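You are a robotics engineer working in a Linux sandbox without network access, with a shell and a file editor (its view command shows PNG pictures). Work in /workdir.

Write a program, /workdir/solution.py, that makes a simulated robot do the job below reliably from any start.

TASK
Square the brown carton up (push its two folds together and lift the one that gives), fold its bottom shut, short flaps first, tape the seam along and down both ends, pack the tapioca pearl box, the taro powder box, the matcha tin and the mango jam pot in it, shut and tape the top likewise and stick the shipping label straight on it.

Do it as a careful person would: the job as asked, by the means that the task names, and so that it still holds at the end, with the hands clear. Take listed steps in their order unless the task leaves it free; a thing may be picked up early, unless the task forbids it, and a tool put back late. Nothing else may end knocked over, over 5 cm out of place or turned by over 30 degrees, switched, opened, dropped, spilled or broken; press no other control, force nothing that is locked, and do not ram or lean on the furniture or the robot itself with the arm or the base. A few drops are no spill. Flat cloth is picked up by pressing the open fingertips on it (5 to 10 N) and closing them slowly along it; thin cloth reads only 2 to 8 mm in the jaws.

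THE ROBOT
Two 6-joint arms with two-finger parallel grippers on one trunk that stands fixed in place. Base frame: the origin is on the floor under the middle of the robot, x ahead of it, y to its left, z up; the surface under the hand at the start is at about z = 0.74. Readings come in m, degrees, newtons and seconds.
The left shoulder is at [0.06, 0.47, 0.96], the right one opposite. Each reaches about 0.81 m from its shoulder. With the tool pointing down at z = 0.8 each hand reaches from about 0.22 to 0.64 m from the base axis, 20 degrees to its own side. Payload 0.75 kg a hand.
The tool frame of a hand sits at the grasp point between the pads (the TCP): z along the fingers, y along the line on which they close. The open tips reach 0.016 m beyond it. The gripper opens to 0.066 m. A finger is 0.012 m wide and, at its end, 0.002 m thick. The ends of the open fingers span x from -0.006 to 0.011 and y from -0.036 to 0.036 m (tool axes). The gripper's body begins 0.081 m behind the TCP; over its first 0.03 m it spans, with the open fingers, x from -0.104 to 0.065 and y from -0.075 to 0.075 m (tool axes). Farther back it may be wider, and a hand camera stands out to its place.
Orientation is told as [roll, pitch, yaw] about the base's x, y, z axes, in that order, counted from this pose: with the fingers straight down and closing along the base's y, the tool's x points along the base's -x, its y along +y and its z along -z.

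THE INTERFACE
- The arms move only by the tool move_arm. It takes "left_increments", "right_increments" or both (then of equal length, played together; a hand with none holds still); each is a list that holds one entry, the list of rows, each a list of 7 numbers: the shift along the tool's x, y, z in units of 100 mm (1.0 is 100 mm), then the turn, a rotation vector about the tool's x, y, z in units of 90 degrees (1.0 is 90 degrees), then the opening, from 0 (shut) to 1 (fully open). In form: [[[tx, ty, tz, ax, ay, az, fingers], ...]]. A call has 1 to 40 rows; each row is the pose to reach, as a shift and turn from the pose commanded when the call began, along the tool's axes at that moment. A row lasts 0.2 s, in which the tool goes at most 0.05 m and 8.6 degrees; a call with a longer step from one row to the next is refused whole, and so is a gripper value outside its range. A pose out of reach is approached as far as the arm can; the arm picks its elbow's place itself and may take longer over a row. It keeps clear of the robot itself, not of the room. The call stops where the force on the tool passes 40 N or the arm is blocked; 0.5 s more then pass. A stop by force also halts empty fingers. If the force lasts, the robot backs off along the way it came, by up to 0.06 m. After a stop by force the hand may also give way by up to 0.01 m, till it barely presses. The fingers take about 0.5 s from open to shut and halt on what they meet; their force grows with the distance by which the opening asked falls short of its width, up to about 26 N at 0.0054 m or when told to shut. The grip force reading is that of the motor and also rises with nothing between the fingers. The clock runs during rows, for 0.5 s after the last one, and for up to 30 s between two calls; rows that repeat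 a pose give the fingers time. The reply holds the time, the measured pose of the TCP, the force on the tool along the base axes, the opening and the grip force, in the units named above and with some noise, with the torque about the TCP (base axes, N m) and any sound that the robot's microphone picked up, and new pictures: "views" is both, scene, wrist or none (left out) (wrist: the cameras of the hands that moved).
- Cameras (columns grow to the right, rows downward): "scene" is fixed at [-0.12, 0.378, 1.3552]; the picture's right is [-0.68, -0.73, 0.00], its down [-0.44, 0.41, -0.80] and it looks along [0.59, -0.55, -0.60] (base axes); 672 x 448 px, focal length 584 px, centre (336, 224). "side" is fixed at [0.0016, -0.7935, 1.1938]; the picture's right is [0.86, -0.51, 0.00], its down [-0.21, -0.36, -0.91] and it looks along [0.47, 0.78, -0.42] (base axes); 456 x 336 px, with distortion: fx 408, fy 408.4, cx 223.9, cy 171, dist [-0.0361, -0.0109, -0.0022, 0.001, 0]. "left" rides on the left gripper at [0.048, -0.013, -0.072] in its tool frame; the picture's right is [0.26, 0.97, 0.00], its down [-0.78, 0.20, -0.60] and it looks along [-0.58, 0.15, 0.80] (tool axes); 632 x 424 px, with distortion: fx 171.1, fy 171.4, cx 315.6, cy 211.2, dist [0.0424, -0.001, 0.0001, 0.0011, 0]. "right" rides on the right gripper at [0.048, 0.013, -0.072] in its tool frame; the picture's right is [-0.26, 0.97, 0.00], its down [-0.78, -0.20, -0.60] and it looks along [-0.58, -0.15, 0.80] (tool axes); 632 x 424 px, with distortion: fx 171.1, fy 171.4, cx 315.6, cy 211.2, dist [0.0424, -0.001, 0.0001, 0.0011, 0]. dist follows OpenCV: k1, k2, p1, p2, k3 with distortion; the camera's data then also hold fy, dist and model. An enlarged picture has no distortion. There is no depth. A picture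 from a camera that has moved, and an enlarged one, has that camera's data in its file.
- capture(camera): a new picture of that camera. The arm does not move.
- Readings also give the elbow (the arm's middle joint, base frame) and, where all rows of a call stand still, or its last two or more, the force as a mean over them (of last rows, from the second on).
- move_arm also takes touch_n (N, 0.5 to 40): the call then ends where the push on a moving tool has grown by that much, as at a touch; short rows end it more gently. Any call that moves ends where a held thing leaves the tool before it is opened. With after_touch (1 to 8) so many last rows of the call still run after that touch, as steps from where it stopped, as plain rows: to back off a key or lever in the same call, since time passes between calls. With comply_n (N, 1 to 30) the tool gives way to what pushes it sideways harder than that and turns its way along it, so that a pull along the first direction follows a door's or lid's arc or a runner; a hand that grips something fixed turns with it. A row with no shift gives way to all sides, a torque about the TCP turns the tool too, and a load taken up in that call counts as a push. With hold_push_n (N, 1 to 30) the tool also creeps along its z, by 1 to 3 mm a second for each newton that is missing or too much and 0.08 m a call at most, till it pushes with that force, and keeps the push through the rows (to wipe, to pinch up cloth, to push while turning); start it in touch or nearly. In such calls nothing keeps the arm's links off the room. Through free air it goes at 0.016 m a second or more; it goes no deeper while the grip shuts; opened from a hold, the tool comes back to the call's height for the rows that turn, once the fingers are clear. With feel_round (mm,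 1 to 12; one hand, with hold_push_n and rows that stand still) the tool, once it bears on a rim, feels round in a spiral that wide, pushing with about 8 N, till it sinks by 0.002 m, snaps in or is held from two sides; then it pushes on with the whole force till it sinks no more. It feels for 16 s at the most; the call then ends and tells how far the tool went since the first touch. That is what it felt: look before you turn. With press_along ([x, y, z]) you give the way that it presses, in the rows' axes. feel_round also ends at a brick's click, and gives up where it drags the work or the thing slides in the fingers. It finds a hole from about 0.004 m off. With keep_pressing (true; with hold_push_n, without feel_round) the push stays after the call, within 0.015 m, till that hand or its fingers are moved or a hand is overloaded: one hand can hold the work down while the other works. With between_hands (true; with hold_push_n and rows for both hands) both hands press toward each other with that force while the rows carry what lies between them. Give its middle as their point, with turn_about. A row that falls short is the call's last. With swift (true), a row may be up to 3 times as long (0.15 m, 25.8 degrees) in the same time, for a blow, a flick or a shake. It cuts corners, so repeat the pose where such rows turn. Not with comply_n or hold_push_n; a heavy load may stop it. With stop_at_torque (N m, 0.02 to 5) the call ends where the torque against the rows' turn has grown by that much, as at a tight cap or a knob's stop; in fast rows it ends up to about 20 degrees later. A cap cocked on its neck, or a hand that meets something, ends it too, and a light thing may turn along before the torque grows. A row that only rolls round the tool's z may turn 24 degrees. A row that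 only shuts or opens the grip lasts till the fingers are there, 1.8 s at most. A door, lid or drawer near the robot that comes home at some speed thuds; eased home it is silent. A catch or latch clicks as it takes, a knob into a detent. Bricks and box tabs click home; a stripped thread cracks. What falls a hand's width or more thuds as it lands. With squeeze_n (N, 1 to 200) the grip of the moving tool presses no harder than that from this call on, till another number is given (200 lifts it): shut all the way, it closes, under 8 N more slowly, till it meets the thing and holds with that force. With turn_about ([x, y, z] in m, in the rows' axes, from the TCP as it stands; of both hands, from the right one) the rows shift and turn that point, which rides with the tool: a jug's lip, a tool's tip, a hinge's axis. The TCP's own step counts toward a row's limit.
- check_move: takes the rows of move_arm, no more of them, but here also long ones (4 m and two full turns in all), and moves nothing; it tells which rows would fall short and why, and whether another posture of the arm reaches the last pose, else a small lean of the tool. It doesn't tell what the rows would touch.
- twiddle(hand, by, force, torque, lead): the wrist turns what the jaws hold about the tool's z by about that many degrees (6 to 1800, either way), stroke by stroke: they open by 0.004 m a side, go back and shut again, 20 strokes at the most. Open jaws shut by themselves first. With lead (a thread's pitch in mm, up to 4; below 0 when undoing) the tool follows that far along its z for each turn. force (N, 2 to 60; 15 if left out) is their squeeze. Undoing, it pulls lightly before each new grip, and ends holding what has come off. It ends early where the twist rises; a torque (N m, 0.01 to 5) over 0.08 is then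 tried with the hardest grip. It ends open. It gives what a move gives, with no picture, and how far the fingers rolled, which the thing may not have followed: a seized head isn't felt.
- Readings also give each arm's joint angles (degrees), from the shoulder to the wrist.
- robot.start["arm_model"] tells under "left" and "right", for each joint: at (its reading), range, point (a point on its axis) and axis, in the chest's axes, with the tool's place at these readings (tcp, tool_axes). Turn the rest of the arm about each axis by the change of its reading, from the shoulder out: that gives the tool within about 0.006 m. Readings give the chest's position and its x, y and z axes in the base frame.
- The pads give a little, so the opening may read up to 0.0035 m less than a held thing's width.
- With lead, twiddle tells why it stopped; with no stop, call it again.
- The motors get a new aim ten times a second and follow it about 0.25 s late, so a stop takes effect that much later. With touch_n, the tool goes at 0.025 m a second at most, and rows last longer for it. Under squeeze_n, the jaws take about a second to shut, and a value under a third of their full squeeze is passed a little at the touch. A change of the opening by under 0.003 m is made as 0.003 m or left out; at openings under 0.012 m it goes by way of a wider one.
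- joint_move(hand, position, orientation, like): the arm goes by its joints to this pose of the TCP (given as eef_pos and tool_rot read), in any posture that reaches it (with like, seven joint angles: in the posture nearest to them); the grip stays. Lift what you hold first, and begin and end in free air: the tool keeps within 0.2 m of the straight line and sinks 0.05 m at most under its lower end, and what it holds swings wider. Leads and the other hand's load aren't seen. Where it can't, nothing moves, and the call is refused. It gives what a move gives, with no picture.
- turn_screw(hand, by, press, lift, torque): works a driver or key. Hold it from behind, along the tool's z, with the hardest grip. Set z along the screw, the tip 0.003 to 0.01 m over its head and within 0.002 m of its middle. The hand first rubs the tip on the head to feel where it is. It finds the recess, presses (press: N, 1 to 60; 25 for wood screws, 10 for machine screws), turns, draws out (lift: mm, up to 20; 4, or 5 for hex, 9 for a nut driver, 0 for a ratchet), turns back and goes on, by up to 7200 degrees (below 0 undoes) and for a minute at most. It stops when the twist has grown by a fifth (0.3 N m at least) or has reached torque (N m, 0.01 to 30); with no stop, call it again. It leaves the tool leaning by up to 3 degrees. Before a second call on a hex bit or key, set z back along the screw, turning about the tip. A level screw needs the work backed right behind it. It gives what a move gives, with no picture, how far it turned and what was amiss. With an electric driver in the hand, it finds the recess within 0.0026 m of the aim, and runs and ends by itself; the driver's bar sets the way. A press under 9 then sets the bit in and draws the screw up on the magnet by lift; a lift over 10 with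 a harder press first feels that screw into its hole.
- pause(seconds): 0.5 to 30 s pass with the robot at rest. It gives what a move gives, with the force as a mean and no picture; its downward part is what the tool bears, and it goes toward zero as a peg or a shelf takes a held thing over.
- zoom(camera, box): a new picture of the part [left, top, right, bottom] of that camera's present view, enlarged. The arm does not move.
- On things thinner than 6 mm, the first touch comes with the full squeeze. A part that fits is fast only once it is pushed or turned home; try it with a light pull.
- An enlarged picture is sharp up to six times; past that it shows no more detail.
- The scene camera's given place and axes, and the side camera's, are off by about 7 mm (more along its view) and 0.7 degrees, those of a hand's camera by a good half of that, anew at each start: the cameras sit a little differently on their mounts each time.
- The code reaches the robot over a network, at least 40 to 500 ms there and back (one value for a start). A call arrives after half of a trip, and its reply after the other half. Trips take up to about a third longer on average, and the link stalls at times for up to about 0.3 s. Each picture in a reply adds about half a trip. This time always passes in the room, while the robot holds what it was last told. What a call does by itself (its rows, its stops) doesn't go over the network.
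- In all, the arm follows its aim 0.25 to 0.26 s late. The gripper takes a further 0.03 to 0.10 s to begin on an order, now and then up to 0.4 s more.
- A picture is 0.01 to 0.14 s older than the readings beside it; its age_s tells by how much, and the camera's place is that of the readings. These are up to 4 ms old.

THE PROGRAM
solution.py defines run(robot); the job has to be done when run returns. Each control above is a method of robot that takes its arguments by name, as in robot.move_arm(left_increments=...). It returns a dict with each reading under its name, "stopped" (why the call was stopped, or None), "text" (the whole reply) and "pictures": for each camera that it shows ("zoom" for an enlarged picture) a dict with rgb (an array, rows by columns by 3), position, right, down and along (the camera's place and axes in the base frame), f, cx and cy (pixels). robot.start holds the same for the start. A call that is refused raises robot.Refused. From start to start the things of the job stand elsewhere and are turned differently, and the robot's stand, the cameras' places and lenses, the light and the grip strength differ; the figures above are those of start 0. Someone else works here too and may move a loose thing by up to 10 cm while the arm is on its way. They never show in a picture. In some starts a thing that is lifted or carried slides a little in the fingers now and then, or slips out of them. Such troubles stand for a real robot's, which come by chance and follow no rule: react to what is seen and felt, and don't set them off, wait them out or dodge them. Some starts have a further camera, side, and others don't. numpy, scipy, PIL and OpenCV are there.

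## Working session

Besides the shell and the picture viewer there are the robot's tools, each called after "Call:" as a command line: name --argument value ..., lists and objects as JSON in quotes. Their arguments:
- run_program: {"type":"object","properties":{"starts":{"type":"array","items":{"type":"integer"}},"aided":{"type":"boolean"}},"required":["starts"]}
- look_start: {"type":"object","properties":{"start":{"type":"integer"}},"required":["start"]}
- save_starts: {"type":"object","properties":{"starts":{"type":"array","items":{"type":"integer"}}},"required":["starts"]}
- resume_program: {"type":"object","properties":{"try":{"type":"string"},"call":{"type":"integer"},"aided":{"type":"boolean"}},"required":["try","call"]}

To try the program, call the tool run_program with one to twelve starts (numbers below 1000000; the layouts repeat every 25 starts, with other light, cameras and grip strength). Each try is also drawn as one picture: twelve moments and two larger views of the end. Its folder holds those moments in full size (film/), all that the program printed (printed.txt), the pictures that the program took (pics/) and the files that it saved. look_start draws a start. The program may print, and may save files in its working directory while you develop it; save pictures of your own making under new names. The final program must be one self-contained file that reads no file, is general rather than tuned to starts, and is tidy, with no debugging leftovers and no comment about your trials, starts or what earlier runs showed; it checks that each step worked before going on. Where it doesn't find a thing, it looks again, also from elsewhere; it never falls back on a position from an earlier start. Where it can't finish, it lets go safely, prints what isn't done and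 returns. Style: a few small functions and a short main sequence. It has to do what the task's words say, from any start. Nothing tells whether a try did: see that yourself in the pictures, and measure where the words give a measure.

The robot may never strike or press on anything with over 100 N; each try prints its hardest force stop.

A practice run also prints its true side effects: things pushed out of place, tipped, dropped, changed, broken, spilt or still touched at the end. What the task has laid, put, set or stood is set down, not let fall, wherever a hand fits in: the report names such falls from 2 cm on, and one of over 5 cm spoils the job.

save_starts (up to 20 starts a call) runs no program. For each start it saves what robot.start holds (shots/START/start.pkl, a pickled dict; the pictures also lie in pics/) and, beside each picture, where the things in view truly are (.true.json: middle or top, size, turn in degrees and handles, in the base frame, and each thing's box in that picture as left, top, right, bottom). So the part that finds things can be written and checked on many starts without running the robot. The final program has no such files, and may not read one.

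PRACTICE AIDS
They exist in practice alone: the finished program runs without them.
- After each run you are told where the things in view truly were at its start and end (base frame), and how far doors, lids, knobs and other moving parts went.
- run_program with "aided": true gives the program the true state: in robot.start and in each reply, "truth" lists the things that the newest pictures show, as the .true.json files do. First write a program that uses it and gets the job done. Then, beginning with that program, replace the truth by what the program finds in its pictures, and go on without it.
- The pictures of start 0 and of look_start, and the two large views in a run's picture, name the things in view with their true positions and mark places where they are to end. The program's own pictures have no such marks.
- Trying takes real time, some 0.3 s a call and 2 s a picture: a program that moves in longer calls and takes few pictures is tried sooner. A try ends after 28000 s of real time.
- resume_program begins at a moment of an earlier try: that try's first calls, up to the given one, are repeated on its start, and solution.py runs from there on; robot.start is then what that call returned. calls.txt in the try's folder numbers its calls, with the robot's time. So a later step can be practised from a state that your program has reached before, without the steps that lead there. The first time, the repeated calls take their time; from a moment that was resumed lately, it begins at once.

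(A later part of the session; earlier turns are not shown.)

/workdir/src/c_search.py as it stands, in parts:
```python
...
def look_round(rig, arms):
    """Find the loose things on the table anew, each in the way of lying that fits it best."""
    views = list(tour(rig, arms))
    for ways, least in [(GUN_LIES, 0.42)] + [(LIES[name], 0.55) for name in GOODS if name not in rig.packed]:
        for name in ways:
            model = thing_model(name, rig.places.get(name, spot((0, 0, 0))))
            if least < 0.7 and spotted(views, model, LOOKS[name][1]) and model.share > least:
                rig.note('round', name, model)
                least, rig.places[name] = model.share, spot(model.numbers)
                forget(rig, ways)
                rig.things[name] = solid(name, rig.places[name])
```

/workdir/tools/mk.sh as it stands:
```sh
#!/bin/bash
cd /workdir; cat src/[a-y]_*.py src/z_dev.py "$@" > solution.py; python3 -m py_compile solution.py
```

```bash
cd /workdir && cat src/g_tape.py src/h_label.py src/i_main.py
```

```text
# ---------------------------------------------------------------- the tape gun

ROLLER = vec(0.228, -0.0325, 0)         # from the middle of the handle: x along it, z along the roll's axis
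GUN = [(0.1245, 0.0265, 0, 0.06), (0.18, -0.015, 0, 0.035), (0.217, -0.025, 0, 0.033), (-0.05, 0, 0, 0.022),
       (0, 0, 0, 0.022)]
GUN_HEIGHT = 0.029
GUN_GRASP = vec(0.0406, 0, 0.001), tool(0, 42, 180)
GUN_REST = Place((0.37, -0.645, TABLE), 0)
END = LENGTH / 2 + CARD + 0.012         # the roller's middle when it touches an end wall


def handle_pose(place, rot, height=0.0, grip=None):
    return place.at(*(GUN_GRASP[0] + (GUN_HEIGHT + height) * Z)), place.axes @ rot, grip


def grasp_gun(rig, rot, name='tape gun', width=0.02):
    """The hand leans outward as far as it must to get there."""
    arm, place = rig.right, rig.places[name]
    across = place.axes.T @ unit(np.cross(place.centre - SHOULDER['right'], Z))
    rot = max((turn(across, lean) @ rot for lean in range(0, 36, 5)),
              key=lambda rot: min(8, margin(arm.joints_for(*handle_pose(place, rot, 0.09)[:2]))))
    rig.travel(arm, *handle_pose(place, rot, 0.09, 0.8))
    place = confirm(rig, arm, name)
    rig.move({arm: [handle_pose(place, rot, 0.06), handle_pose(place, rot)]}, step=0.012)
    shut_on(rig, arm, name, width)
    del rig.things[name]
    return place


def leave_gun(rig, place, name='tape gun'):
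    rig.release([rig.right], 0.8, 0.09)
    rig.places[name] = place
    locate(rig, name, [look(rig, rig.right)])


def slide_gun(rig, goal, name='tape gun'):
    """Bring it along the table to this place, unless it is there."""
    for tries_left in (2, 1, 0):
        if rig.places[name].near(goal, 0.025, 12):
            return
        if not tries_left:
            raise Failed('the tape gun is not at its place')
        grasp_gun(rig, tool(0, -10), name)
        rig.move({rig.right: [handle_pose(goal, tool(0, -10))]}, step=0.012)
        leave_gun(rig, goal, name)


def turn_gun_over(rig):
    """Raised by the end of its handle, it swings down in the fingers; the hand rolls over and lays it back."""
    def swing(roll):
        return [(GUN_REST.at(0.24, 0, 0.036) - 0.275 * turn(Y, rise)[:, 0], tool(0, 0.75 * rise - 10, roll), None)
                for rise in range(0, 76, 5)]

    slide_gun(rig, GUN_REST.shifted(-0.075, 0, 0), 'upturned gun')
    grasp_gun(rig, tool(0, -10, 180), 'upturned gun')
    rig.move({rig.right: swing(180) + [swing(roll)[-1] for roll in (90, 0)] + swing(0)[::-1]}, step=0.012)
    leave_gun(rig, GUN_REST)


def tip_gun_down(rig):
    """It stands on the rim of its roll: draw it to its place and lean it over till it settles on its plate."""
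    arm, rot, place = rig.right, tool(0, -10), GUN_REST.shifted(-0.05, 0, 0)
    grasp_gun(rig, rot, 'gun on edge', 0.032)
    rig.move({arm: [handle_pose(place, rot), handle_pose(place, turn(X, 50) @ rot, 0.012)]}, step=0.012)
    rig.go(arm, grip=0.8)
    rig.go(arm, arm.aim[0] - 0.06 * arm.aim[1][:, 2])
    rig.go(arm, *handle_pose(GUN_REST, rot, 0.05))
    leave_gun(rig, GUN_REST)


def bring_gun(rig, goal):
    """Bring it to this place, right side up."""
    if 'gun on edge' in rig.things:
        tip_gun_down(rig)
    if 'upturned gun' in rig.things:
        turn_gun_over(rig)
    slide_gun(rig, goal)


def carry_gun(arm, grasp):
    """grasp: the hand's pose in the gun's frame."""
    def in_hand(point):
        return grasp[1].T @ (point - grasp[0])

    arm.load = [(*in_hand(ball[:3]), ball[3]) for ball in GUN]
    arm.weight, arm.point = (3.0, in_hand(vec(0.105, 0.01, 0))), in_hand(ROLLER)


def see_grasp(rig):
    """The gun sags in the fingers. Gives the hand's pose in the gun's frame."""
    view = look(rig, rig.right)
    pos, rot = rig.right.pose()

    def grasp(n):
        return GUN_GRASP[0] + n[:3] / 1000, rotmat(np.radians(n[3:])) @ GUN_GRASP[1]

    def build(n):
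        at, own = grasp(n)
        axes = rot @ own.T
        return [(placed(boxes, pos - axes @ (at + GUN_HEIGHT * Z), axes), *colours)
                for boxes, *colours in LOOKS['tape gun'][0]]

    model = Model(build, (-3, 0, -1, 0, -7, -1), (3, 1, 3, 1, 7, 1), 0.008)
    fit([view], model, (24, 12, 6, 3, 2))
    rig.note('grasp', model)
    if model.share < 0.3:
        raise Failed('the tape gun does not sit well in the fingers')
    carry_gun(rig.right, grasp(model.numbers))
    return grasp(model.numbers)


def gun_pose(top, grasp, along, height, slope):
    """The roller is at this point of the seam; at slope 90 the handle stands straight over it."""
    axes = top.axes @ turn(Y, slope) @ turn(X, 90)
    return top.at(along, 0, height) + axes @ (grasp[0] - ROLLER), axes @ grasp[1], None


def take_gun(rig, top):
    """Bring it to the carton's far end."""
    bring_gun(rig, GUN_REST)
    arm, place = rig.right, grasp_gun(rig, GUN_GRASP[1])
    carry_gun(arm, GUN_GRASP)
    arm.source = arm.aim
    rig.move({arm: [handle_pose(place, GUN_GRASP[1], 0.12)]}, step=0.012)
    rig.travel(arm, *gun_pose(top, see_grasp(rig), END + 0.025, 0.05, 100))


def put_gun_down(rig, place=GUN_REST):
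    arm = rig.right
    if arm.load:
        rig.travel(arm, *handle_pose(GUN_REST, GUN_GRASP[1], 0.11))
        rig.move({arm: [handle_pose(GUN_REST, GUN_GRASP[1], 0.03)]}, step=0.012)
        arm.unload()
        rig.move({arm: [handle_pose(GUN_REST, GUN_GRASP[1])]}, step=0.008)
        leave_gun(rig, GUN_REST)
    bring_gun(rig, place)


def hold_aside(rig, top):
    """The left hand leaves the seam and bears on the carton next to it."""
    left, rot = rig.left, tool(-65, 65)
    left.push = 0 * Z
    rig.move({left: [(left.aim[0] + top.axes @ vec(0, aside, 0.03), None, None) for aside in (0, 0.1)]})
    rig.move({left: [top.pose(vec(0, 0.064, height), rot) for height in (0.02, 0)]}, step=0.015)
    bear_down(rig, left, 18)


class Strip:
    """A strip of tape, laid part by part. Each part gives whether it has stuck: tape that sticks is heard to rip
    off the roll every few centimetres, and a strip that ends is heard to snap."""

    def __init__(self, rig, top):
        self.rig, self.top, self.grasp = rig, top, see_grasp(rig)
        self.steepest = next((slope for slope in range(135, 110, -3) if margin(
            rig.right.joints_for(*gun_pose(top, self.grasp, END + 0.012, -0.035, slope)[:2])) > 12), 110)

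    def roll(self, points, push=0 * X, step=0.008):
        """Lead the roller through these points. Gives what was heard."""
        self.rig.right.push = self.top.axes @ push
        poses = [gun_pose(self.top, self.grasp, along, height, min(slope, self.steepest))
                 for along, height, slope in points]
        reply = self.rig.move({self.rig.right: poses}, step=step)
        return ''.join(line for line in reply['text'].splitlines() if line.startswith('heard'))

    def sticks(self, *legs):
        sounds = ''.join(self.roll(*leg) for leg in legs)
        return sounds.count('rip') >= 3 and 'snap' not in sounds

    def far_wall(self):
        self.roll([(END + 0.025, 0.05, 100), (END + 0.025, -0.02, 120)], step=0.025)
        for push in (4.5, 6, 7):
            self.roll([(END + 0.012, -0.035, 135)], step=0.025)
            self.roll([(END - 0.002, -0.034, 135)], (1 - push) * X, 0.004)
            if 'rip' in self.roll([(END - 0.002, 0, 135)], Z - push * X):
                return True
        return False

    def far_half(self):
        round_the_edge = (END - 0.001, 0.012, 130), (END - 0.005, 0.03, 125), (END - 0.018, 0.028, 120)
        return self.sticks((round_the_edge, Z - 2 * X),
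                           ([(END - 0.02, 0.012, 120)], -2 * X - 6 * Z),
                           ([(0.07, 0.012, 100), (0.01, 0.012, 85)], -1.5 * X - 6 * Z))

    def near_half(self):
        hold_aside(self.rig, self.top)
        return self.sticks(([(-0.06, 0.012, 65), (-0.105, 0.012, 45), (-0.125, 0.012, 35)], -0.5 * X - 5 * Z),
                           ([(-0.142, 0.008, 30)], -Z),
                           ([(-0.142, -0.006, 30), (-0.13, -0.006, 30)], 0 * X),
                           ([(0.008 - END, -0.006, 30)], 5 * X))

    def near_wall(self):
        for push in (5, 6.5, 8):
            self.roll([(0.008 - END, -0.006, 30)], push * X)
            if 'rip' in self.roll([(0.008 - END, -0.039, 30)], push * X - Z):
                return True
        return False

    def cut_off(self):
        arm = self.rig.right
        along, height, _ = self.top.axes.T @ (arm.aim[0] + arm.aim[1] @ arm.point - self.top.centre)
        if along < -LENGTH / 2:
            self.roll([(-END - 0.025, height, 40)])
            self.roll([(-END - 0.04, 0.05, 45), (-END - 0.025, 0.12, 58)], step=0.015)
        else:
            self.roll([(along + 0.02, 0.05, 100)])


def lay_tape(rig, top):
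    """One strip from the far wall over the top and down the near wall; a second one if that is not whole."""
    for _ in range(2):
        strip = Strip(rig, top)
        whole = strip.far_wall() and strip.far_half() and strip.near_half() and strip.near_wall()
        strip.cut_off()
        if whole:
            return
    raise Failed('the tape does not stick')


# ---------------------------------------------------------------- the label

LABEL = 0.114, 0.076
LABEL_HEIGHT = 0.075
LABEL_END = vec(0.009 - LABEL[0] / 2, 0, 0)
PEEL = (-0.045, 0, 0.015), (0, 0, 0.002), (-0.02, 0, 0.012), (-0.07, 0, 0.04), (-0.1, 0, 0.13)
LAY = ((0.02, 0, 0.1), (0.022, 0, 0.065), (0.009, 0, 0.045), (0.002, 0, 0.022), (0, 0, 0.005),
       (0, 0, 0.008), (-0.03, 0, 0.01), (-0.06, 0, 0.06))


def label_poses(label, offsets, azimuth, lean):
    """The left hand's poses at the label's near end."""
    return [label.pose(LABEL_END + offset, tool(azimuth, lean, 90)) for offset in offsets]


def label_model(place):
    def build(n):
        at = spot(n)
        return [([box((*at.centre[:2], place.centre[2]), at.axes, (*LABEL, 0.0004))], 'white cream',
                 'card orange slate black table')]
    return Model(build, place.numbers(), (20, 20, 10), 0.008)


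def take_label(rig, poses):
    """Pinch the end that stands out over the feeder and draw the label off."""
    arm = rig.left
    rig.travel(arm, *poses[0][:2], 0.45)
    rig.move({arm: poses[1:2]}, step=0.008)
    rig.go(arm, grip=0)
    rig.move({arm: poses[2:]}, step=0.012)
    arm.load = [(0, y, z, 0.045) for y, z in ((0, 0.04), (0.03, 0.085), (-0.03, 0.085))]


def lay_label(rig, goal, poses):
    """The far end, which droops, lands first. The right hand holds the label down while the left lets go."""
    left, right = rig.arms

    def press(along, across, height, grip=0):
        return goal.pose(vec(along, across, height), tool(90, 20), grip)

    rig.travel(left, *poses[0])
    rig.move({left: poses[1:5]}, step=0.006)
    left.load = []
    rig.travel(right, *press(0.02, 0, 0.05))
    rig.move({right: [press(0.02, 0, 0.001)]}, step=0.008)
    bear_down(rig, right, 7)
    rig.go(left, poses[5][0], grip=0.15)
    rig.move({left: poses[6:]}, step=0.006)
    rig.travel(left, vec(0.3, 0.2, 1.0), tool(-60, 20), 1)
    dabs = [press(along, across, height, 0.85) for across in (0.02, -0.02) for along in (0.021, 0.007, -0.007, -0.021)
            for height in (0.025, 0, -0.001, 0, 0.025)]
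    rig.move({right: [press(0.02, 0, 0.025)] + dabs}, step=0.012)
    right.push = 0 * Z
    rig.go(right, right.aim[0] + 0.1 * Z, grip=1)


# ---------------------------------------------------------------- the job

TRIES = 4


def back_off(rig, arms):
    """Put back what is in a hand, open the fingers and lift the hands clear."""
    for arm in arms:
        arm.push = 0 * Z
    for arm in arms[::-1]:
        with suppress(Failed, rig.robot.Refused):
            if arm.source and arm.width > 0.015:
                put(rig, arm, *arm.source, way=[0.1 * Z])
        arm.unload()
        pos, rot = arm.pose()
        clear = pos + 0.06 * unit(Z - rot[:, 2])
        for goal in (pos, clear, vec(*clear[:2], max(clear[2], 0.97))):
            with suppress(Failed, rig.robot.Refused):
                rig.go(arm, goal, grip=min(1, arm.width / OPEN + 0.2) if goal is pos else None, step=0.015)


def attempt(rig, step, *arguments, arms=None):
    """If the step fails, these arms (or both) back off and look round, and it is tried again."""
    for tries in range(TRIES):
        try:
            if tries and rig.spare is not None:
                look_round(rig, arms or rig.arms)
            return step(rig, *arguments)
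        except Exception as trouble:
            rig.note('RETRY', repr(trouble))
            back_off(rig, arms or rig.arms)
            if tries == TRIES - 1:
                raise
            print(f'Trying again: {trouble}.')


def make_room(rig):
    """Move the tape gun and the goods out of the way, and choose where to open the carton."""
    bring_gun(rig, GUN_REST)
    flat, goal = rig.places['carton'], opening_place(rig)
    swept = [box(place.at(0, -0.085, 0), place.axes, (0.285, 0.42, 0.2))
             for place in (flat.toward(goal, t) for t in (0.4, 0.7, 1))]
    clear_way(rig, swept + [box(goal.at(0, 0.1, 0), goal.axes, (0.285, 0.09, 0.2)),
                            box((0.45, -0.25, TABLE), np.eye(3), (0.6, 0.51, 0.2))])
    rig.places['opening'] = goal
    rig.note('goal', goal.numbers())


def open_carton(rig):
    flat = drag_flat(rig, rig.places['opening'])
    push_folds(rig, flat)


def stand_sleeve(rig):
    model = carton_model('lying', rig.places['carton'], 55)
    lying = find_carton(rig, model, rig.arms)
    angle = model.numbers[3] + 10
    corner = WORK.at(*(0.06 * X - slant(angle))) + ROOMY
    stand_up(rig, lying, upper_edge(angle), HEIGHT + 2 * FLAP, Place(corner, WORK.yaw - 90))
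    rig.places['carton'] = Place(WORK.centre + ROOMY, WORK.yaw)


def square_up(rig):
    angle = 62
    for _ in range(3):
        model = carton_model('on its flaps', rig.places['carton'], angle)
        place = find_carton(rig, model, rig.arms)
        if abs(model.numbers[3] - 90) < 5:
            return
        overbend(rig, rim_of(place, 'on its flaps'), model.numbers[3])
        rig.places['carton'], angle = WORK, 90
    raise Failed('the carton does not stay square')


def centre(rig, stance, top, goal=WORK):
    """Bring the open carton to its place. Gives its rim."""
    for _ in range(3):
        place = find_carton(rig, carton_model(stance, rig.places['carton'], top=top), rig.arms)
        if place.near(goal, 0.012, 3):
            break
        slide(rig, rim_of(place, stance), rim_of(goal, stance))
        rig.places['carton'] = goal
    return rim_of(place, stance)


def fold_short(rig, stance):
    fold_short_flaps(rig, centre(rig, stance, STRAIGHT), 128 if stance == 'upright' else 138)


def seal(rig, stance):
    """Fold the long flaps and tape them; the right hand ends with the gun."""
    fresh = 'long' not in rig.bent
    if fresh:
        rim = centre(rig, stance, SHORT_FOLDED)
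        hold_short_flaps(rig, rim)
        rig.bent.add('long')
    else:
        rim = rim_of(find_carton(rig, carton_model(stance, rig.places['carton'], top=AJAR), rig.arms), stance)
    fold_long_flaps(rig, rim, fresh)
    place = find_carton(rig, carton_model(stance, rig.places['carton'], top=SHUT), [rig.right])
    top, astride = rim_of(place, stance).shifted(0, 0, CARD), rig.left.aim
    attempt(rig, take_gun, top, arms=[rig.right])
    if rig.left.lost:                   # a stop slackens both arms
        rig.anchor(rig.left)
        rig.go(rig.left, *astride, step=0.005)
        bear_down(rig, rig.left, 18)
    lay_tape(rig, top)
    lift_off(rig, rig.left, 0.06)


def return_gun(rig):
    put_gun_down(rig, rig.places['home of the gun'])


def lay_on_end(rig):
    place = find_carton(rig, carton_model('on its flaps', rig.places['carton'], top=SHUT), rig.arms)
    rig.places['carton'] = tip_over(rig, rim_of(place, 'on its flaps').shifted(0, 0, CARD))


def stand_carton(rig):
    lying = find_carton(rig, carton_model('on its end', rig.places['carton']), rig.arms)
    stand_up(rig, lying, vec(-0.129, 0, 0.2452), 0.1825, PACK.shifted(0.1217, 0, 0))
    rig.places['carton'], rig.bent = PACK, set()


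def label_place(rig):
    """On the left long flap, beside the seam."""
    place = find_carton(rig, carton_model('upright', rig.places['carton'], top=SHUT), rig.arms)
    return rim_of(place, 'upright').shifted(0, 0.041, CARD)


def stick_label(rig):
    goal = label_place(rig)
    label = locate(rig, 'label', [look(rig, rig.left)]).shifted(0, 0, LABEL_HEIGHT)
    azimuth = max(range(-20, 21, 4), key=lambda azimuth: min(
        margin(rig.left.joints_for(*pose[:2])) - abs(azimuth) / 4
        for pose in label_poses(label, PEEL, azimuth, 72) + label_poses(goal, LAY, azimuth, 66)))
    rig.note('azimuth', azimuth)
    take_label(rig, label_poses(label, PEEL, azimuth, 72))
    if agrees(rig, label_model(label), 0.5, [rig.left]):
        raise Failed('the label is still on the feeder')
    lay_label(rig, goal, label_poses(goal, LAY, azimuth, 66))
    goal = label_place(rig)
    model = label_model(goal)
    if not agrees(rig, model, 0.5) or not spot(model.numbers).near(spot(goal.numbers()), 0.03, 6):
        raise Failed('the label is not straight on the carton')


STEPS = [('find the things', survey),
         ('make room on the table', make_room),
         ('open the flat carton', open_carton),
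         ('stand it bottom up', stand_sleeve),
         ('square it', square_up),
         ('fold the short bottom flaps', fold_short, 'on its flaps'),
         ('shut and tape the bottom', seal, 'on its flaps'),
         ('lay the tape gun aside', put_gun_down),
         ('tip the carton over', lay_on_end),
         ('stand it upright', stand_carton),
         ('bring it into place', centre, 'upright', STRAIGHT, PACK),
         *((f'pack the {name}', pack, name) for name in GOODS),
         ('fold the short top flaps', fold_short, 'upright'),
         ('shut and tape the top', seal, 'upright'),
         ('put the tape gun back', return_gun),
         ('stick the label on', stick_label)]


def run(robot):
    rig = Rig(robot)
    for done, (_, step, *arguments) in enumerate(STEPS):
        try:
            attempt(rig, step, *arguments)
        except Exception as trouble:
            print(f'Gave up: {trouble}. Not done: ' + '; '.join(text for text, *_ in STEPS[done:]) + '.')
            return
    print('The carton is packed, taped and labelled.')
```

```bash
cd /workdir && sed -i 's/\[(LIES\[name\], 0.55) for name in GOODS/[(LIES[name], 0.5) for name in GOODS/' src/c_search.py && grep -n "LIES\[name\], 0.5" src/c_search.py && cat exp/all.py exp/drop_goods.py exp/drop_gun.py src/z_dev.py && tools/mk.sh exp/all.py && ls runs | tail -5 && df -h . | tail -1
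```

```text
151:    for ways, least in [(GUN_LIES, 0.42)] + [(LIES[name], 0.5) for name in GOODS if name not in rig.packed]:
def inspect(rig):
    c=rig.places['carton']
    rig.travel(rig.left,vec(.3,.3,1.0),tool(60,35,180))
    def aim(arm,eye,target,half):
        best=None
        for az,le,ro in product(range(-180,180,15),range(0,100,10),range(-180,180,30)):
            rot=tool(az,le,ro); cam=rot@vec(-.58,.15*(1 if arm.side=='left' else -1),.8); pos=eye-rot@vec(.048,0,-.072)
            d=unit(target-eye); ang=np.degrees(np.arccos(cam@d)); loc=rot.T@d
            if ang<30 and loc[0]<-.7:
                q=arm.joints_for(pos,rot); m=min(margin(q),30)-ang/3
                if (best is None or m>best[0]) and Room(FIXTURES+rig.boxes(),rig.other(arm).balls()).clearance(arm.balls(q))>.015: best=m,pos,rot
        if not best or best[0]<-3: return log('no view',eye)
        rig.travel(arm,*best[1:],1); v=look(rig,arm); zoomat(rig,arm.side,target,half,v.cam)
    aim(rig.right,c.at(.25,-.03,.17),c.at(.12,0,.06),100)
    aim(rig.right,c.at(-.22,-.04,.2),c.at(-.12,0,.06),100)
    aim(rig.right,c.at(0,0,.3),c.at(0,0,.1),140)
    park(rig,rig.right)
def main(rig): steps(rig); inspect(rig)
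def true_lie(name):
    t=TRUTH[name]; h=2*(t['centre'][2]-TABLE)
    if name in POTS: return name+('' if t['tilt']<15 else ' on its lid' if t['tilt']>165 else ' on its side' if abs(t['tilt']-90)<8 else ' ???')
    best=min(LIES[name],key=lambda l:abs(SIZES[l][2]-h)); return best if abs(SIZES[best][2]-h)<.004 else name+' ???'
def state(name): t=TRUTH[name]; return f"{true_lie(name)} {t['centre']} yaw {t['yaw']} tilt {t['tilt']}"
def drop(rig,name,rnd):
    for _ in range(3000):
        arm=rig.arms[rnd.integers(2)]; style=(rnd.choice((0,15,30,45)),rnd.choice((0,180)))
        ease,grip=best_grip(rig,arm,name,rig.places[name],style)
        if ease<.6: continue
        for _ in range(60):
            pos=vec(rnd.uniform(.32,.5),rnd.uniform(0,.28),rnd.uniform(.8,.86)); rot=tool(rnd.uniform(-180,180),rnd.uniform(30,100),rnd.uniform(-180,180))
            up=rot@hold(name,rig.places[name],*grip)[1].T@Z; tilt=np.degrees(np.arccos(up[2]))
            if tilt<rnd.choice((70,70,120 if name in POTS else 80)) or rig.ease(arm,[(pos,rot)],name)<.9: continue
            own=arm.balls(arm.joints_for(pos,rot),1)
            if Room(FIXTURES+rig.boxes(name)).clearance(own)<.015 or Room(rig.boxes(name)).clearance(np.array([(*pos[:2],.77,.03)]))<.035: continue
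            pick(rig,arm,name,grip); rig.travel(arm,pos,rot); arm.unload(); rig.go(arm,grip=1); back_off(rig,[arm]); return True
def main(rig):
    steps(rig,0,0); rnd=np.random.default_rng(int(abs(rig.left.offset[0])*1e6))
    for k in range(6):
        name=list(GOODS)[(2,0,3,1,2,3)[k]]; mark(rig,100+k); log(f'== {100+k} drop at call {rig.n}')
        try:
            if not drop(rig,name,rnd): continue
        except Failed as e: log('NOTE drop failed',e); back_off(rig,rig.arms)
        look_round(rig,rig.arms); got=[l for l in LIES[name] if l in rig.things]
        log('NOTE',state(name),'|','OK' if got==[true_lie(name)] else f'WRONG {got}',rig.places[got[0]].numbers().round() if got else '')
        mark(rig,200+k)
        if not got: return
        if got!=[name]:
            attempt(rig,lambda rig:[set_upright(rig,n) for n in GOODS]); log('NOTE   ->',state(name))
TRIES=2
def gunstate(tag=''):
    t=TRUTH['red tape gun']; log('NOTE gun',tag,t['handles'][0],t['yaw'],t['tilt'],t['foot_top_z'])
def drop_on_way(rig,pos,rot,f):
    arm=rig.right; room=Room(FIXTURES+rig.boxes(),rig.left.balls())
    way=route(lambda q: room.clearance(arm.balls(q)),arm.aim_q,arm.joints_for(pos,rot)); k=max(1,int(f*len(way)))
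    try: rig.move({arm:[(*arm.tool_at(q),None if i<k else .5) for i,q in enumerate(way[:k+2])]},step=.035)
    except Failed: pass
    at=arm.pose()[0].round(3); back_off(rig,[arm]); old=TRUTH['red tape gun']; n0=rig.n; look_round(rig,[arm]); n1=rig.n
    if TRUTH['red tape gun'] is old:
        for cam in('scene','side','left'):
            with suppress(rig.robot.Refused): snap(rig,cam); rig.call('pause',seconds=.5)
    t=TRUTH['red tape gun']; gunstate(f'f={f:.2f} calls {n0} {n1} '+('STALE' if t is old else ''))
    if t is old: return
    lie='tape gun' if t['tilt']<10 else 'upturned gun' if t['tilt']>165 else 'gun on edge' if abs(t['handles'][0][2]-.772)<.004 else None
    if not lie: return log('NOTE odd lie')
    true=spot(truth_of(lie)+(8,3,1)); got=[n for n in GUN_LIES if n in rig.things]
    if got!=[lie] or not rig.places[lie].near(true,.02,8):
        log('NOTE WRONG',lie,got)
        for n in GUN_LIES: rig.things.pop(n,None)
        rig.places[lie]=true; rig.things[lie]=solid(lie,true)
def main(rig):
    steps(rig,0,5); stance='on its flaps'
    rim=centre(rig,stance,SHORT_FOLDED); hold_short_flaps(rig,rim); rig.bent.add('long'); fold_long_flaps(rig,rim,True)
    place=find_carton(rig,carton_model(stance,rig.places['carton'],top=SHUT),[rig.right]); top=rim_of(place,stance).shifted(0,0,CARD)
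    rnd=np.random.default_rng(int(abs(rig.left.offset[0])*1e6))
    for k in range(10):
        mark(rig,100+k); log(f'== {100+k} drop at call {rig.n}')
        arm,place=rig.right,attempt(rig,grasp_gun,GUN_GRASP[1],arms=[rig.right])
        carry_gun(arm,GUN_GRASP); rig.move({arm:[handle_pose(place,GUN_GRASP[1],0.12)]},step=0.012)
        drop_on_way(rig,*gun_pose(top,GUN_GRASP,END+0.025,0.05,100)[:2],rnd.uniform(.3,.85))
        attempt(rig,bring_gun,GUN_REST,arms=[rig.right])
TRIES=2


# ---- DEV
import pickle, traceback, os, time, copy
np.set_printoptions(precision=3, suppress=True, linewidth=200)
LOG=[]; _out=[]; TRUTH={}; MARKS=[]; FINDS=[]
def log(*a): _out.append(' '.join(str(v) for v in a))
LOW={}; _adv=Arm.advance
def _advance(self,pos,rot):
    r=_adv(self,pos,rot); m=np.minimum(self.aim_q-LIMITS[:,0],LIMITS[:,1]-self.aim_q); lw=self.leeway(self.aim_q,self.push); o=LOW.get(self.side,(999,0,9))
    LOW[self.side]=(*((m.min(),m.argmin()) if m.min()<o[0] else o[:2]),min(lw,o[2])); return r
Arm.advance=_advance
_call=Rig.call
def _note(r):
    for t in r.get('truth') or []: TRUTH[t['name'].replace('brown carton ','')]=t
def _devcall(self,name,**k):
    self.n+=1
    try: r=_call(self,name,**k)
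    except self.robot.Refused as e: log(f'[{self.n}] REFUSED',name,str(e)[:150]); raise
    _note(r)
    low=dict(LOW); LOW.clear()
    LOG.append(dict(low=low,site=[(f.name,f.lineno) for f in traceback.extract_stack()[-9:-1]],n=self.n,name=name,args=k,reply={a:b for a,b in r.items() if a!='pictures'},arms={a.side:dict(a.__dict__) for a in self.arms}))
    if r.get('stopped'): log(f'[{self.n}] STOP',r['stopped'][:110],'<',' '.join(f.name for f in traceback.extract_stack()[-6:-1]))
    for l in r['text'].split('\n'):
        if ':' not in l or any(w in l for w in('sound','heard','short','held','left the')):
            if name not in('zoom','capture') and l!=r.get('stopped') and set(l[7:].split(', '))!={'rip'}: log(f'[{self.n}] TEXT',l[:160])
    return r
Rig.call=_devcall
Rig.note=lambda s,*a:log(f'[{s.n}]',*(f'{v.numbers.round(1)} share {v.share:.2f}' if isinstance(v,Model) else v for v in a))
def show(rig,tag,*arms):
    for a in arms:
        p,R=a.pose()
        log(f'[{rig.n}] {tag} {a.side[0]}',np.round(p,3),'err',np.round((p-a.aim[0])*1e3).astype(int),np.round(np.degrees(rotvec(R@a.aim[1].T)),1),'F',a.force,'w',a.width,'q',np.round(a.q).astype(int))
def flaps():
    return ' '.join(''.join(w[0] for w in k.split())+f"={t['now']:.0f}" for k,t in sorted(TRUTH.items()) if 'now' in t and min(abs(t['now']),abs(t['now']-90))>2.5 and k not in('left wall','back wall'))
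def angles(tag=""): log('   ',tag,flaps(),'| C',TRUTH['brown carton']['centre'],TRUTH['brown carton']['yaw'],TRUTH['brown carton']['tilt'])
def snap(rig,cam='scene'): return rig.call('capture',camera=cam)
def truth_of(name):
    T=TRUTH
    if name=='carton':
        f=vec(*T['brown carton']['centre'])
        if f[2]<.75: return vec(*f[:2]*1e3,T['brown carton']['yaw']+90)
        c=(f+vec(*T['back wall']['centre']))/2; return vec(*c[:2]*1e3,T['brown carton']['yaw'])
    if name=='tape gun': t=T['red tape gun']; return vec(*(vec(*t['handles'][0])+.0054*level(t['yaw']))[:2]*1e3,t['yaw'])
    if name=='upturned gun': t=T['red tape gun']; return vec(*(vec(*t['handles'][0])-.0696*level(t['yaw']))[:2]*1e3,t['yaw'])
    if name=='gun on edge': t=T['red tape gun']; return vec(*(vec(*t['handles'][0])-.045*level(t['yaw']))[:2]*1e3,t['yaw'])
    if name=='label': t=T['shipping label']; return vec(*vec(*t['centre'][:2])*1e3,t['yaw']+90)
    t=T[name.split(' on its')[0]]; return vec(*vec(*t['centre'][:2])*1e3,t['yaw'] if 'box' in name else 0)
_find=find
def find(rig,name,model,yaws,views,arms):
    n0=model.numbers.copy(); t0=time.process_time(); k0=rig.n
    try: return _find(rig,name,model,yaws,views,arms)
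    finally:
        try: e=model.numbers[:3]-truth_of(name); e[2]=wrap(e[2],180); e=e.round(1)
        except Exception: e=''
        log(f'[{rig.n}] {name[:6]}',*model.numbers[:4].round().astype(int),'sh %.2f'%model.share,'e',*(np.round(e).astype(int) if len(e) else ''),flaps() if name=='carton' else '','TOUR' if rig.n>k0 else '')
def mark(rig,k):
    MARKS.append((k,rig.n,copy.deepcopy(({a.side:a.__dict__ for a in rig.arms},{key:v for key,v in rig.__dict__.items() if key not in('robot','left','right','arms','move')},TRUTH))))
def resume(rig,run,k):
    marks=pickle.load(open(f'/workdir/runs/{run}/marks.pkl','rb')); MARKS.extend(m for m in marks if m[0]<k)
    _,n,(arms,rest,truth)=[m for m in marks if m[0]==k][0]
    for a in rig.arms: a.__dict__.update(arms[a.side])
    rig.__dict__.update(rest); TRUTH.update(truth)
    if rig.spare is not None and rig.spare.shape!=grid(*AREA,0).shape[:2]: rig.spare=np.pad(rig.spare,((0,0),(grid(*AREA,0).shape[1]-rig.spare.shape[1],0)))
def steps(rig,first=0,last=99):
    for k,(_,step,*args) in enumerate(STEPS):
        if first<=k<=last:
            mark(rig,k); log(f'== {k} {step.__name__} at call {rig.n}'); attempt(rig,step,*args)
    mark(rig,last+1); log(f'== end at call {rig.n}')
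def run(robot):
    import sys,types
    m=sys.modules['devplace']=types.ModuleType('devplace'); m.Place=Place; Place.__module__='devplace'
    rig=Rig(robot); rig.n=0; _note(robot.start)
    try: main(rig)
    except Exception as e: log('FAIL',repr(e),' > '.join(f'{f.name}:{f.lineno}' for f in traceback.extract_tb(e.__traceback__)[3:]))
    finally:
        open('out.txt','w').write('\n'.join(_out)+'\n'); pickle.dump(LOG,open('log.pkl','wb')); pickle.dump(MARKS,open('marks.pkl','wb'))
def zoomat(rig,cam,P,half,pic=None):
    pic=pic or snap(rig,cam)['pictures'][cam]
    H,W=pic['rgb'].shape[:2]; u,v=project(pic,P); hv=half*H/W
    l=np.clip(u-half,0,W-2*half); t=np.clip(v-hv,0,H-2*hv)
    rig.call('zoom',camera=cam,box=[int(x) for x in(l,t,l+2*half,t+2*hv)]); return pic
def watch(rig,cam='scene'):
    move=rig.move
    def m(paths,**k):
        r=move(paths,**k); snap(rig,cam)
        log(f'[{rig.n}]',sys._getframe(1).f_code.co_name[:12],truth_of('carton').round(),flaps(),'|',*(f"{a.side[0]}{np.round((a.pose()[0]-a.aim[0])*1e3).astype(int)}" for a in paths)); return r
    rig.move=m
import sys
117_start11
117_start2
117_start3
117_start6
117_start9
/dev/vda        252G  7.2G   74G   9% /
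```

```bash
cd /workdir && cat src/d_square.py src/e_flaps.py
```

```text
# ---------------------------------------------------------------- squaring the carton

WORK = Place((0.34, -0.162, TABLE), -38)        # where both hands reach all of the carton
PACK = Place((0.35, -0.2, TABLE), -25)          # where the right hand reaches all of its inside
ROOMY = 0.04 * X                                # a skewed carton stands further out, clear of the robot
PINCH = tool(22, 90, -90)                       # takes the upper flap of a lying carton


def rim_of(place, stance):
    """The frame of a standing carton at the height of its upper folds."""
    return place.shifted(0, 0, STANCES[stance][1] + HEIGHT / 2)


def slant(angle):
    """From the middle of a standing carton to the middle of its left wall, if its corners have this angle."""
    return level(angle) * (WIDTH + CARD) / 2


def pin_pose(flat, inward=0.0, height=0.005):
    """The left fingertips at the narrow ledge that the lowest flap shows. A lying carton's x points away."""
    return flat.pose(vec(inward - HEIGHT / 2 - FLAP, 0.045, height), tool(-15, 43, 72), 0)


def fold_pose(flat, angle, depth, height=0.0):
    """The lower right finger is so deep under the right fold, which has risen by this angle."""
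    rot = tool(90, 45, 90)
    fold = -LENGTH / 2 * Y + CARD * Z + turn(X, -angle) @ vec(-0.015, -WIDTH - 0.001, -CARD)
    return flat.pose(fold + turn(X, -max(angle, 45)) @ Y * depth + height * Z + OPEN / 2 * rot[:, 1], rot, 1)


def upper_edge(angle):
    """The point at which the upper flap of a carton that lies on its side is taken."""
    return vec(-HEIGHT / 2 - FLAP, 0.06 - WIDTH * np.cos(np.radians(angle)), WIDTH * np.sin(np.radians(angle)) + 0.005)


def opening_place(rig):
    """Where the left hand reaches the flat carton, clear of the robot, and the carton has room to rise."""
    outline = [(0.137, y, 0) for y in np.linspace(-0.29, 0.14, 12)] + [(x, 0.15, 0) for x in (0, 0.05, 0.1)]
    outline.append((-0.145, 0.045, 0))

    def merit(flat):
        q = rig.left.joints_for(*pin_pose(flat, -0.012, 0.001)[:2])
        return min(1, spare(rig, [flat.at(*point) for point in outline]) / 0.015, (margin(q - rig.left.offset) - 5) / 9,
                   rig.left.leeway(q, -9 * Z) / 0.02, (flat.at(-0.137, -0.29, 0)[0] - 0.17) / 0.03,
                   (flat.centre[0] - 0.37) / 0.08) - flat.at(-0.1, 0, 0)[1]

    return max((spot(n) for n in product(range(420, 481, 5), range(-230, -119, 10), range(-24, 1, 3))), key=merit)


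def bear_down(rig, arm, force):
    """Press on what is just below. Gives the height at which the fingertips come to rest."""
    arm.push = -force * Z
    rig.move({arm: [(None, None, None)] * 2})
    return arm.tips()[2] - TABLE


def press_pose(flat, height=0.011, tilt=1.2):
    """Astride the lower layer's hinge, the flat carton rocks till both right fingertips bear on it."""
    return flat.pose(vec(-0.03, -LENGTH / 2, height), turn(X, tilt) @ tool(0), 1)


def press_flat(rig, flat, tilt=1.2):
    rig.travel(rig.right, *press_pose(flat, 0.06, tilt))
    rig.move({rig.right: [press_pose(flat, tilt=tilt)]}, step=0.012)
    bear_down(rig, rig.right, 14)


def lift_off(rig, arm, height=0.05):
    arm.push = 0 * Z
    rig.move({arm: [(arm.aim[0] + up * Z, None, None) for up in (0.003, height)]})


def drag_flat(rig, goal):
    """Slide the flat carton under the right fingertips till it lies at the goal. Gives its place."""
    for tries, tilt in enumerate((1.2, 1.2, 2.5, 0, 1.8, 0.6)):
        flat = find_carton(rig, flat_model(rig.places['carton']), rig.arms)
        if flat.near(goal, 0.007 + 0.002 * tries, 3 + 0.5 * tries):
            return flat
        press_flat(rig, flat, tilt)
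        start, end = (press_pose(place, tilt=tilt) for place in (flat, goal))
        way = end[0] - start[0]
        rig.right.push += 6 * way / max(0.02, np.linalg.norm(way))      # against the friction
        rig.move({rig.right: [start, end]}, step=0.008)
        lift_off(rig, rig.right)
        rig.places['carton'] = goal
    raise Failed('the flat carton does not slide')


def pin_flat(rig, flat):
    """While the right hand holds the carton, the left fingertips glide over the ledge as far as they can."""
    left = rig.left
    rig.travel(left, *pin_pose(flat, -0.012, 0.07))
    press_flat(rig, flat.shifted(0.03, 0.04, 0), 0)
    rig.move({left: [pin_pose(flat, -0.012, 0.001)]}, step=0.008)
    table = bear_down(rig, left, 9)
    for height in table + vec(0.006, 0.0075, 0.0045, 0.006):
        left.push = 0 * Z
        rig.move({left: [pin_pose(flat, -0.012, 0.02), pin_pose(flat, -0.008, height + 0.003)]}, step=0.008)
        height += left.aim[0][2] - left.pose()[0][2]
        rig.move({left: [pin_pose(flat, -0.008, height), pin_pose(flat, 0.007, height)]}, step=0.002)
        for force in (3, 10):
            left.push = flat.axes @ vec(3, 0, -force)
            rig.move({left: [pin_pose(flat, 0.007, table + 0.002)] * 2})
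        rig.note('in', (flat.axes.T @ (rig.left.tips() - flat.at(-HEIGHT / 2 - FLAP, 0.045, table)) * 1e3).round(1), round(table * 1e3, 1))
        if 0.0012 < left.tips()[2] - TABLE - table < 0.0055:
            left.push -= 4.5 * Z
            rig.go(left)
            return lift_off(rig, rig.right)
    raise Failed('the fingertips are not on the lowest flap')


def push_folds(rig, flat):
    """The left hand keeps the left fold in place; the right one pushes the other toward it and lifts it."""
    left, right = rig.arms
    pin_flat(rig, flat)
    rig.travel(right, *fold_pose(flat, 0, -0.018, 0.05))
    rig.move({right: [fold_pose(flat, 0, -0.018, -0.0095)]}, step=0.012)
    skim = bear_down(rig, right, 5) - right.width / 2 * np.sqrt(0.5) + 0.001    # a finger on the table would jam
    right.push = flat.axes @ Y * 3
    rig.move({right: [fold_pose(flat, 0, -0.018, skim - 0.0095), fold_pose(flat, 2, 0.012, skim + 0.0055)]}, step=0.004)
    for angle in (10, 20, 30, 45, 60, 75, 90, 100, 110):
        right.push = flat.axes @ turn(X, -max(angle, 45)) @ Z * 3
        rig.move({right: [fold_pose(flat, angle, 0.018)]}, step=0.008)
        if angle <= 30 and right.trail() > 0.012 or angle == 30 and not agrees(rig, carton_model('lying', flat, angle)):
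            raise Failed('the carton does not open')
    rig.call('pause', seconds=15)
    right.push = 0 * Z
    rig.move({right: [fold_pose(flat, angle, 0.018) for angle in range(100, 39, -10)]
              + [fold_pose(flat, 35, -0.03), fold_pose(flat, 35, -0.05, 0.05)]}, step=0.012)
    left.push = 0 * Z
    rig.move({left: [pin_pose(flat, 0.002, 0.018), pin_pose(flat, 0, 0.12)]})


def pinch_flaps(rig, *arms):
    rig.move({arm: [(None, None, 0)] for arm in arms})
    if not all(0.0012 < arm.width < 0.008 for arm in arms):
        raise Failed('a flap is not in the fingers')


def stand_up(rig, lying, edge, depth, goal):
    """Pinch the upper flap of a lying carton and stand the carton up with that flap on top.

    edge: where to take the flap; depth: from there to the carton's far end; goal: that point's place at the
    end, with x pointing out of the carton.
    """
    arm, bite = rig.right, 0.04
    rig.travel(arm, *lying.pose(edge - 0.02 * PINCH[:, 2], turn(Y, 22) @ PINCH, 1))
    rig.move({arm: [lying.pose(edge + bite * X, PINCH)]}, step=0.012)
    pinch_flaps(rig, arm)
    depth -= bite
    path = []
    for angle in range(0, 91, 10):
        s, c = np.sin(np.radians(angle)), np.cos(np.radians(angle))
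        tips = lying.at(*(edge + bite * X))
        tips += (vec(0.25 + edge[2], goal.centre[1], 0) - tips) * (1 - c)
        tips[2] = TABLE + depth * s + edge[2] * c + 0.02 + 0.05 * s
        path.append(Place(tips, lying.yaw).pose(0 * Z, turn(Y, angle) @ PINCH))
    above = goal.shifted(0, 0, depth + 0.07)
    path += [Place(tips, lying.yaw).toward(above, t).pose(0 * Z, turn(Y, 90) @ PINCH) for t in np.arange(1, 7) / 6]
    rig.move({arm: path}, step=0.015)
    rig.go(arm, arm.aim[0] - 0.07 * Z, step=0.01)
    rig.release([arm], 0.6, 0.07)


def flap_poses(rim, angle):
    """The left and the right hand's pose on the long flaps."""
    return [rim.pose(side * (slant(angle) - 0.05 * X) + (FLAP - 0.035) * Z, tool(0, lean))
            for side, lean in ((1, 35), (-1, 22))]


def take_flaps(rig, rim, angle):
    for arm, (pos, rot, _) in zip(rig.arms, flap_poses(rim, angle)):
        rig.travel(arm, pos - 0.055 * rot[:, 2] / -rot[2, 2], rot, 1)
    carry(rig, rim, angle)
    pinch_flaps(rig, *rig.arms)


def carry(rig, rim, angle, torque=0):
    """Move the hands that are on the long flaps; the torque bends the walls."""
    apart = 2 * slant(angle) - 0.1 * X
    for arm, side in zip(rig.arms, (1, -1)):
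        arm.push = side * rim.axes @ apart * torque / (0.2 * slant(angle)[1])
    rig.move({arm: [pose] for arm, pose in zip(rig.arms, flap_poses(rim, angle))}, step=0.012)


def overbend(rig, rim, angle):
    """The walls spring back, so bend them well past square, in the air; then set the carton down at its place."""
    goal = Place(WORK.at(0, 0, rim.centre[2] - TABLE), WORK.yaw)
    lifted = Place(goal.centre + ROOMY + 0.06 * Z, goal.yaw)
    take_flaps(rig, rim, angle)
    carry(rig, rim.shifted(0, 0, 0.06), angle)
    carry(rig, lifted, angle)
    for to in np.linspace(angle, 137, 7)[1:]:
        carry(rig, lifted, to, 0.27 * min(1, (to - angle) / 50))
    rig.call('pause', seconds=15)
    for to in np.linspace(137, 89, 5)[1:]:
        carry(rig, lifted, to, 0.27 * (to - 89) / 48)
    for height in (0.03, 0.002):
        carry(rig, goal.shifted(0, 0, height), 89)
    rig.release(rig.arms, 0.5, 0.07)


def slide(rig, rim, goal):
    """Draw the open carton to the goal by its long flaps."""
    take_flaps(rig, rim, 90)
    for t in np.linspace(0, 1, 5):
        carry(rig, rim.toward(goal, t).shifted(0, 0, 0.002), 90)
    rig.release(rig.arms, 0.5, 0.07)


def clamp_poses(middle, tilt, gap=0.0, roll=0):
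    """Both hands on the long walls. Tilted fingertips reach further, but slide on the card."""
    out = WIDTH / 2 + CARD + gap + 0.005 * np.sin(np.radians(tilt))
    return [middle.pose(side * out * Y, turn(Y, roll - 22 * side) @ tool(-90 * side, 90 - tilt), 1) for side in (1, -1)]


def clamp(rig, middle, tilt, force=0, **options):
    for arm, side in zip(rig.arms, (1, -1)):
        arm.push = middle.axes @ Y * -side * force
    rig.move({arm: [pose] for arm, pose in zip(rig.arms, clamp_poses(middle, tilt, **options))}, step=0.012)


def tip_over(rig, rim):
    """Lay the carton, which stands bottom up, on its far end. Gives its place."""
    start = rim.shifted(-0.01, 0, -0.05)
    middle = Place((0.37, -0.17, start.centre[2]), -10)
    for arm, pose in zip(rig.arms, clamp_poses(start, 42, gap=0.025)):
        rig.travel(arm, *pose)
    clamp(rig, start, 42)
    for t in np.linspace(0, 1, 6):
        clamp(rig, start.toward(middle, t), 42 - 38 * t * t, force=8)
    for roll in range(0, 91, 15):
        a = np.radians(roll)
        place = middle.shifted(0.03 * roll / 90, 0, 0.14 * np.cos(a) + 0.1335 * np.sin(a) - 0.12)
        clamp(rig, place, 4, force=10, roll=roll)
    place = place.shifted(0, 0, -0.021)
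    for force, gap in ((10, 0), (0, 0), (0, 0.03)):
        clamp(rig, place, 4, force, gap=gap, roll=90)
    rig.move({arm: [(arm.aim[0] + vec(0, 0.03 * side, 0.1), None, None)] for arm, side in zip(rig.arms, (1, -1))})
    return spot(place.numbers())


# ---------------------------------------------------------------- the carton's flaps

def fold_short_flap(rig, rim, end, depth):
    """Pinch the flap and turn it, which can't skew the carton; then crease it with one finger."""
    arm, upright = rig.right, tool(90, 29)
    hinge = vec(end * LENGTH / 2, 0.03, -CARD)

    def bend(angle):
        return turn(Y, -end * angle)

    def pinch(angle, reach=0.056):
        return rim.pose(hinge + bend(angle) @ vec(end * CARD / 2, 0, reach), bend(angle) @ upright)

    def press(angle, lean=0, width=0.048):
        tips = hinge + bend(angle) @ vec(end * CARD, 0, 0.056) - bend(lean) @ X * end * width / 2
        return rim.pose(tips, bend(lean) @ upright, width / OPEN)

    rig.travel(arm, *pinch(0, 0.11)[:2], 1)
    rig.move({arm: [pinch(0)]}, step=0.012)
    if end in rig.bent:
        rig.go(arm, grip=0)
    else:
        pinch_flaps(rig, arm)
    for angles in ((8, 16, 24), (32, 40, 48, 56)):
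        rig.move({arm: [pinch(angle) for angle in angles]}, step=0.015)
        rig.note('trail', round(arm.trail() * 1e3, 1))
        if arm.trail() > 0.016:
            raise Failed('a short flap is caught')
        rig.bent.add(end)
    arm.push = rim.axes @ bend(60) @ X * -end * 4
    rig.move({arm: [pinch(57)] + [press(56 + 18 * t ** 0.7, 56 * (1 - t), 0.01 + 0.038 * min(1, 1.3 * t))
                                  for t in np.arange(1, 13) / 12]})
    arm.push = -5 * Z
    rig.move({arm: [press(angle) for angle in np.linspace(84, depth, 7)]}, step=0.012)
    rig.call('pause', seconds=12)
    arm.push = 0 * Z
    rig.move({arm: [press(angle) for angle in np.linspace(depth - 14, 62, 5)]})
    rig.go(arm, arm.aim[0] + 0.1 * Z)


def fold_short_flaps(rig, rim, depth):
    """The left hand bears on the edge of a long flap, so that the carton stays where it is. It draws that flap
    a little outward, out of the short flaps' way."""
    pos, rot, _ = rim.pose(vec(0, 0.064, FLAP + 0.0065), tool(-80, 85))
    rig.travel(rig.left, pos + 0.03 * Z, rot, 1)
    rig.go(rig.left, pos, step=0.01)
    rig.left.push = -14 * Z
    rig.move({rig.left: [(pos, None, None), (pos + rim.axes @ Y * 0.006, None, None)]})
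    for end in (-1, 1):
        fold_short_flap(rig, rim, end, depth)
    rig.left.push = 0 * Z
    rig.go(rig.left, pos + 0.03 * Z)


def on_flap(side, angle, gap=CARD, reach=0.06):
    """A point on the outside of the left (1) or right (-1) long flap."""
    return side * WIDTH / 2 * Y + turn(X, side * angle) @ vec(0, side * gap, reach)


def pinch_long(rim, angle, reach=0.054):
    return rim.pose(on_flap(1, angle, CARD / 2, reach) - 0.085 * X, turn(X, angle) @ tool(0, 50, 180))


def hold_short_flaps(rig, rim):
    """Short flaps that stand a little high jam the long ones. So the right fingers spread between them and bear
    down, while the left hand turns its long flap over them."""
    left, right = rig.arms

    def wedge(height, grip):
        return rim.pose(vec(0, -0.001, height), tool(90, 12), grip)

    rig.travel(left, *pinch_long(rim, 0, FLAP + 0.02)[:2], 1)
    rig.move({left: [pinch_long(rim, 0)]}, step=0.012)
    pinch_flaps(rig, left)
    rig.travel(right, *wedge(0.11, 0.5))
    rig.move({right: [wedge(0.012, 0.5)]}, step=0.015)
    rig.go(right, grip=1)
    rig.move({right: [wedge(-0.017, 1)]}, step=0.008)
    rig.move({left: [pinch_long(rim, angle) for angle in range(12, 53, 10)]}, step=0.012)
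    rig.go(right, grip=0.5)
    rig.move({right: [wedge(0.11, 0.5)]})


def fold_long_flaps(rig, rim, pinched):
    """The left hand may have its flap pinched. It ends astride the seam, holding both flaps shut."""
    left, right = rig.arms

    def on_right(*point):
        return rim.pose(on_flap(-1, *point) - 0.01 * X, tool(90, 25), 1)

    def astride(angle, gap=CARD, height=0.0):
        rot = tool(-40, 40)
        return rim.pose(on_flap(1, angle, gap) + vec(-0.055, 0, height) - OPEN / 2 * rot[:, 1], rot, 1)

    rig.travel(right, *on_right(0, 0.03))
    rig.move({right: [on_right(0)]}, step=0.008)
    for angle, other in ((20, 52), (40, 52), (55, 45), (75, 35), (88, 30)):
        right.push = rim.axes @ turn(X, -angle) @ Y * (7.5 if pinched else angle / 12)
        left.push = -right.push * (X + Y) * pinched
        rig.move({left: [pinch_long(rim, other) if pinched else (None, None, None)], right: [on_right(angle)]},
                 step=0.008)
    left.push, right.push = 0 * Z, -14 * Z
    rig.move({left: [(None, None, None)], right: [on_right(90)]})
    rig.release([left], 0.6, 0.07)
    rig.travel(left, *astride(30, 0.02, 0.05))
    rig.move({left: [astride(30, 0.02)]}, step=0.012)
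    for angle in (40, 55, 70, 80, 90):
        left.push = rim.axes @ turn(X, angle) @ Y * -6
        rig.move({left: [astride(angle)]}, step=0.01)
    right.push = 0 * Z
    height = bear_down(rig, left, 18) + TABLE - rim.centre[2] - CARD
    rig.note('astride', round(height * 1e3, 1))
    if abs(height) > 0.012:
        raise Failed('the long flaps are not shut')
    rig.move({right: [on_right(90, 0.05, 0.01)]})
```

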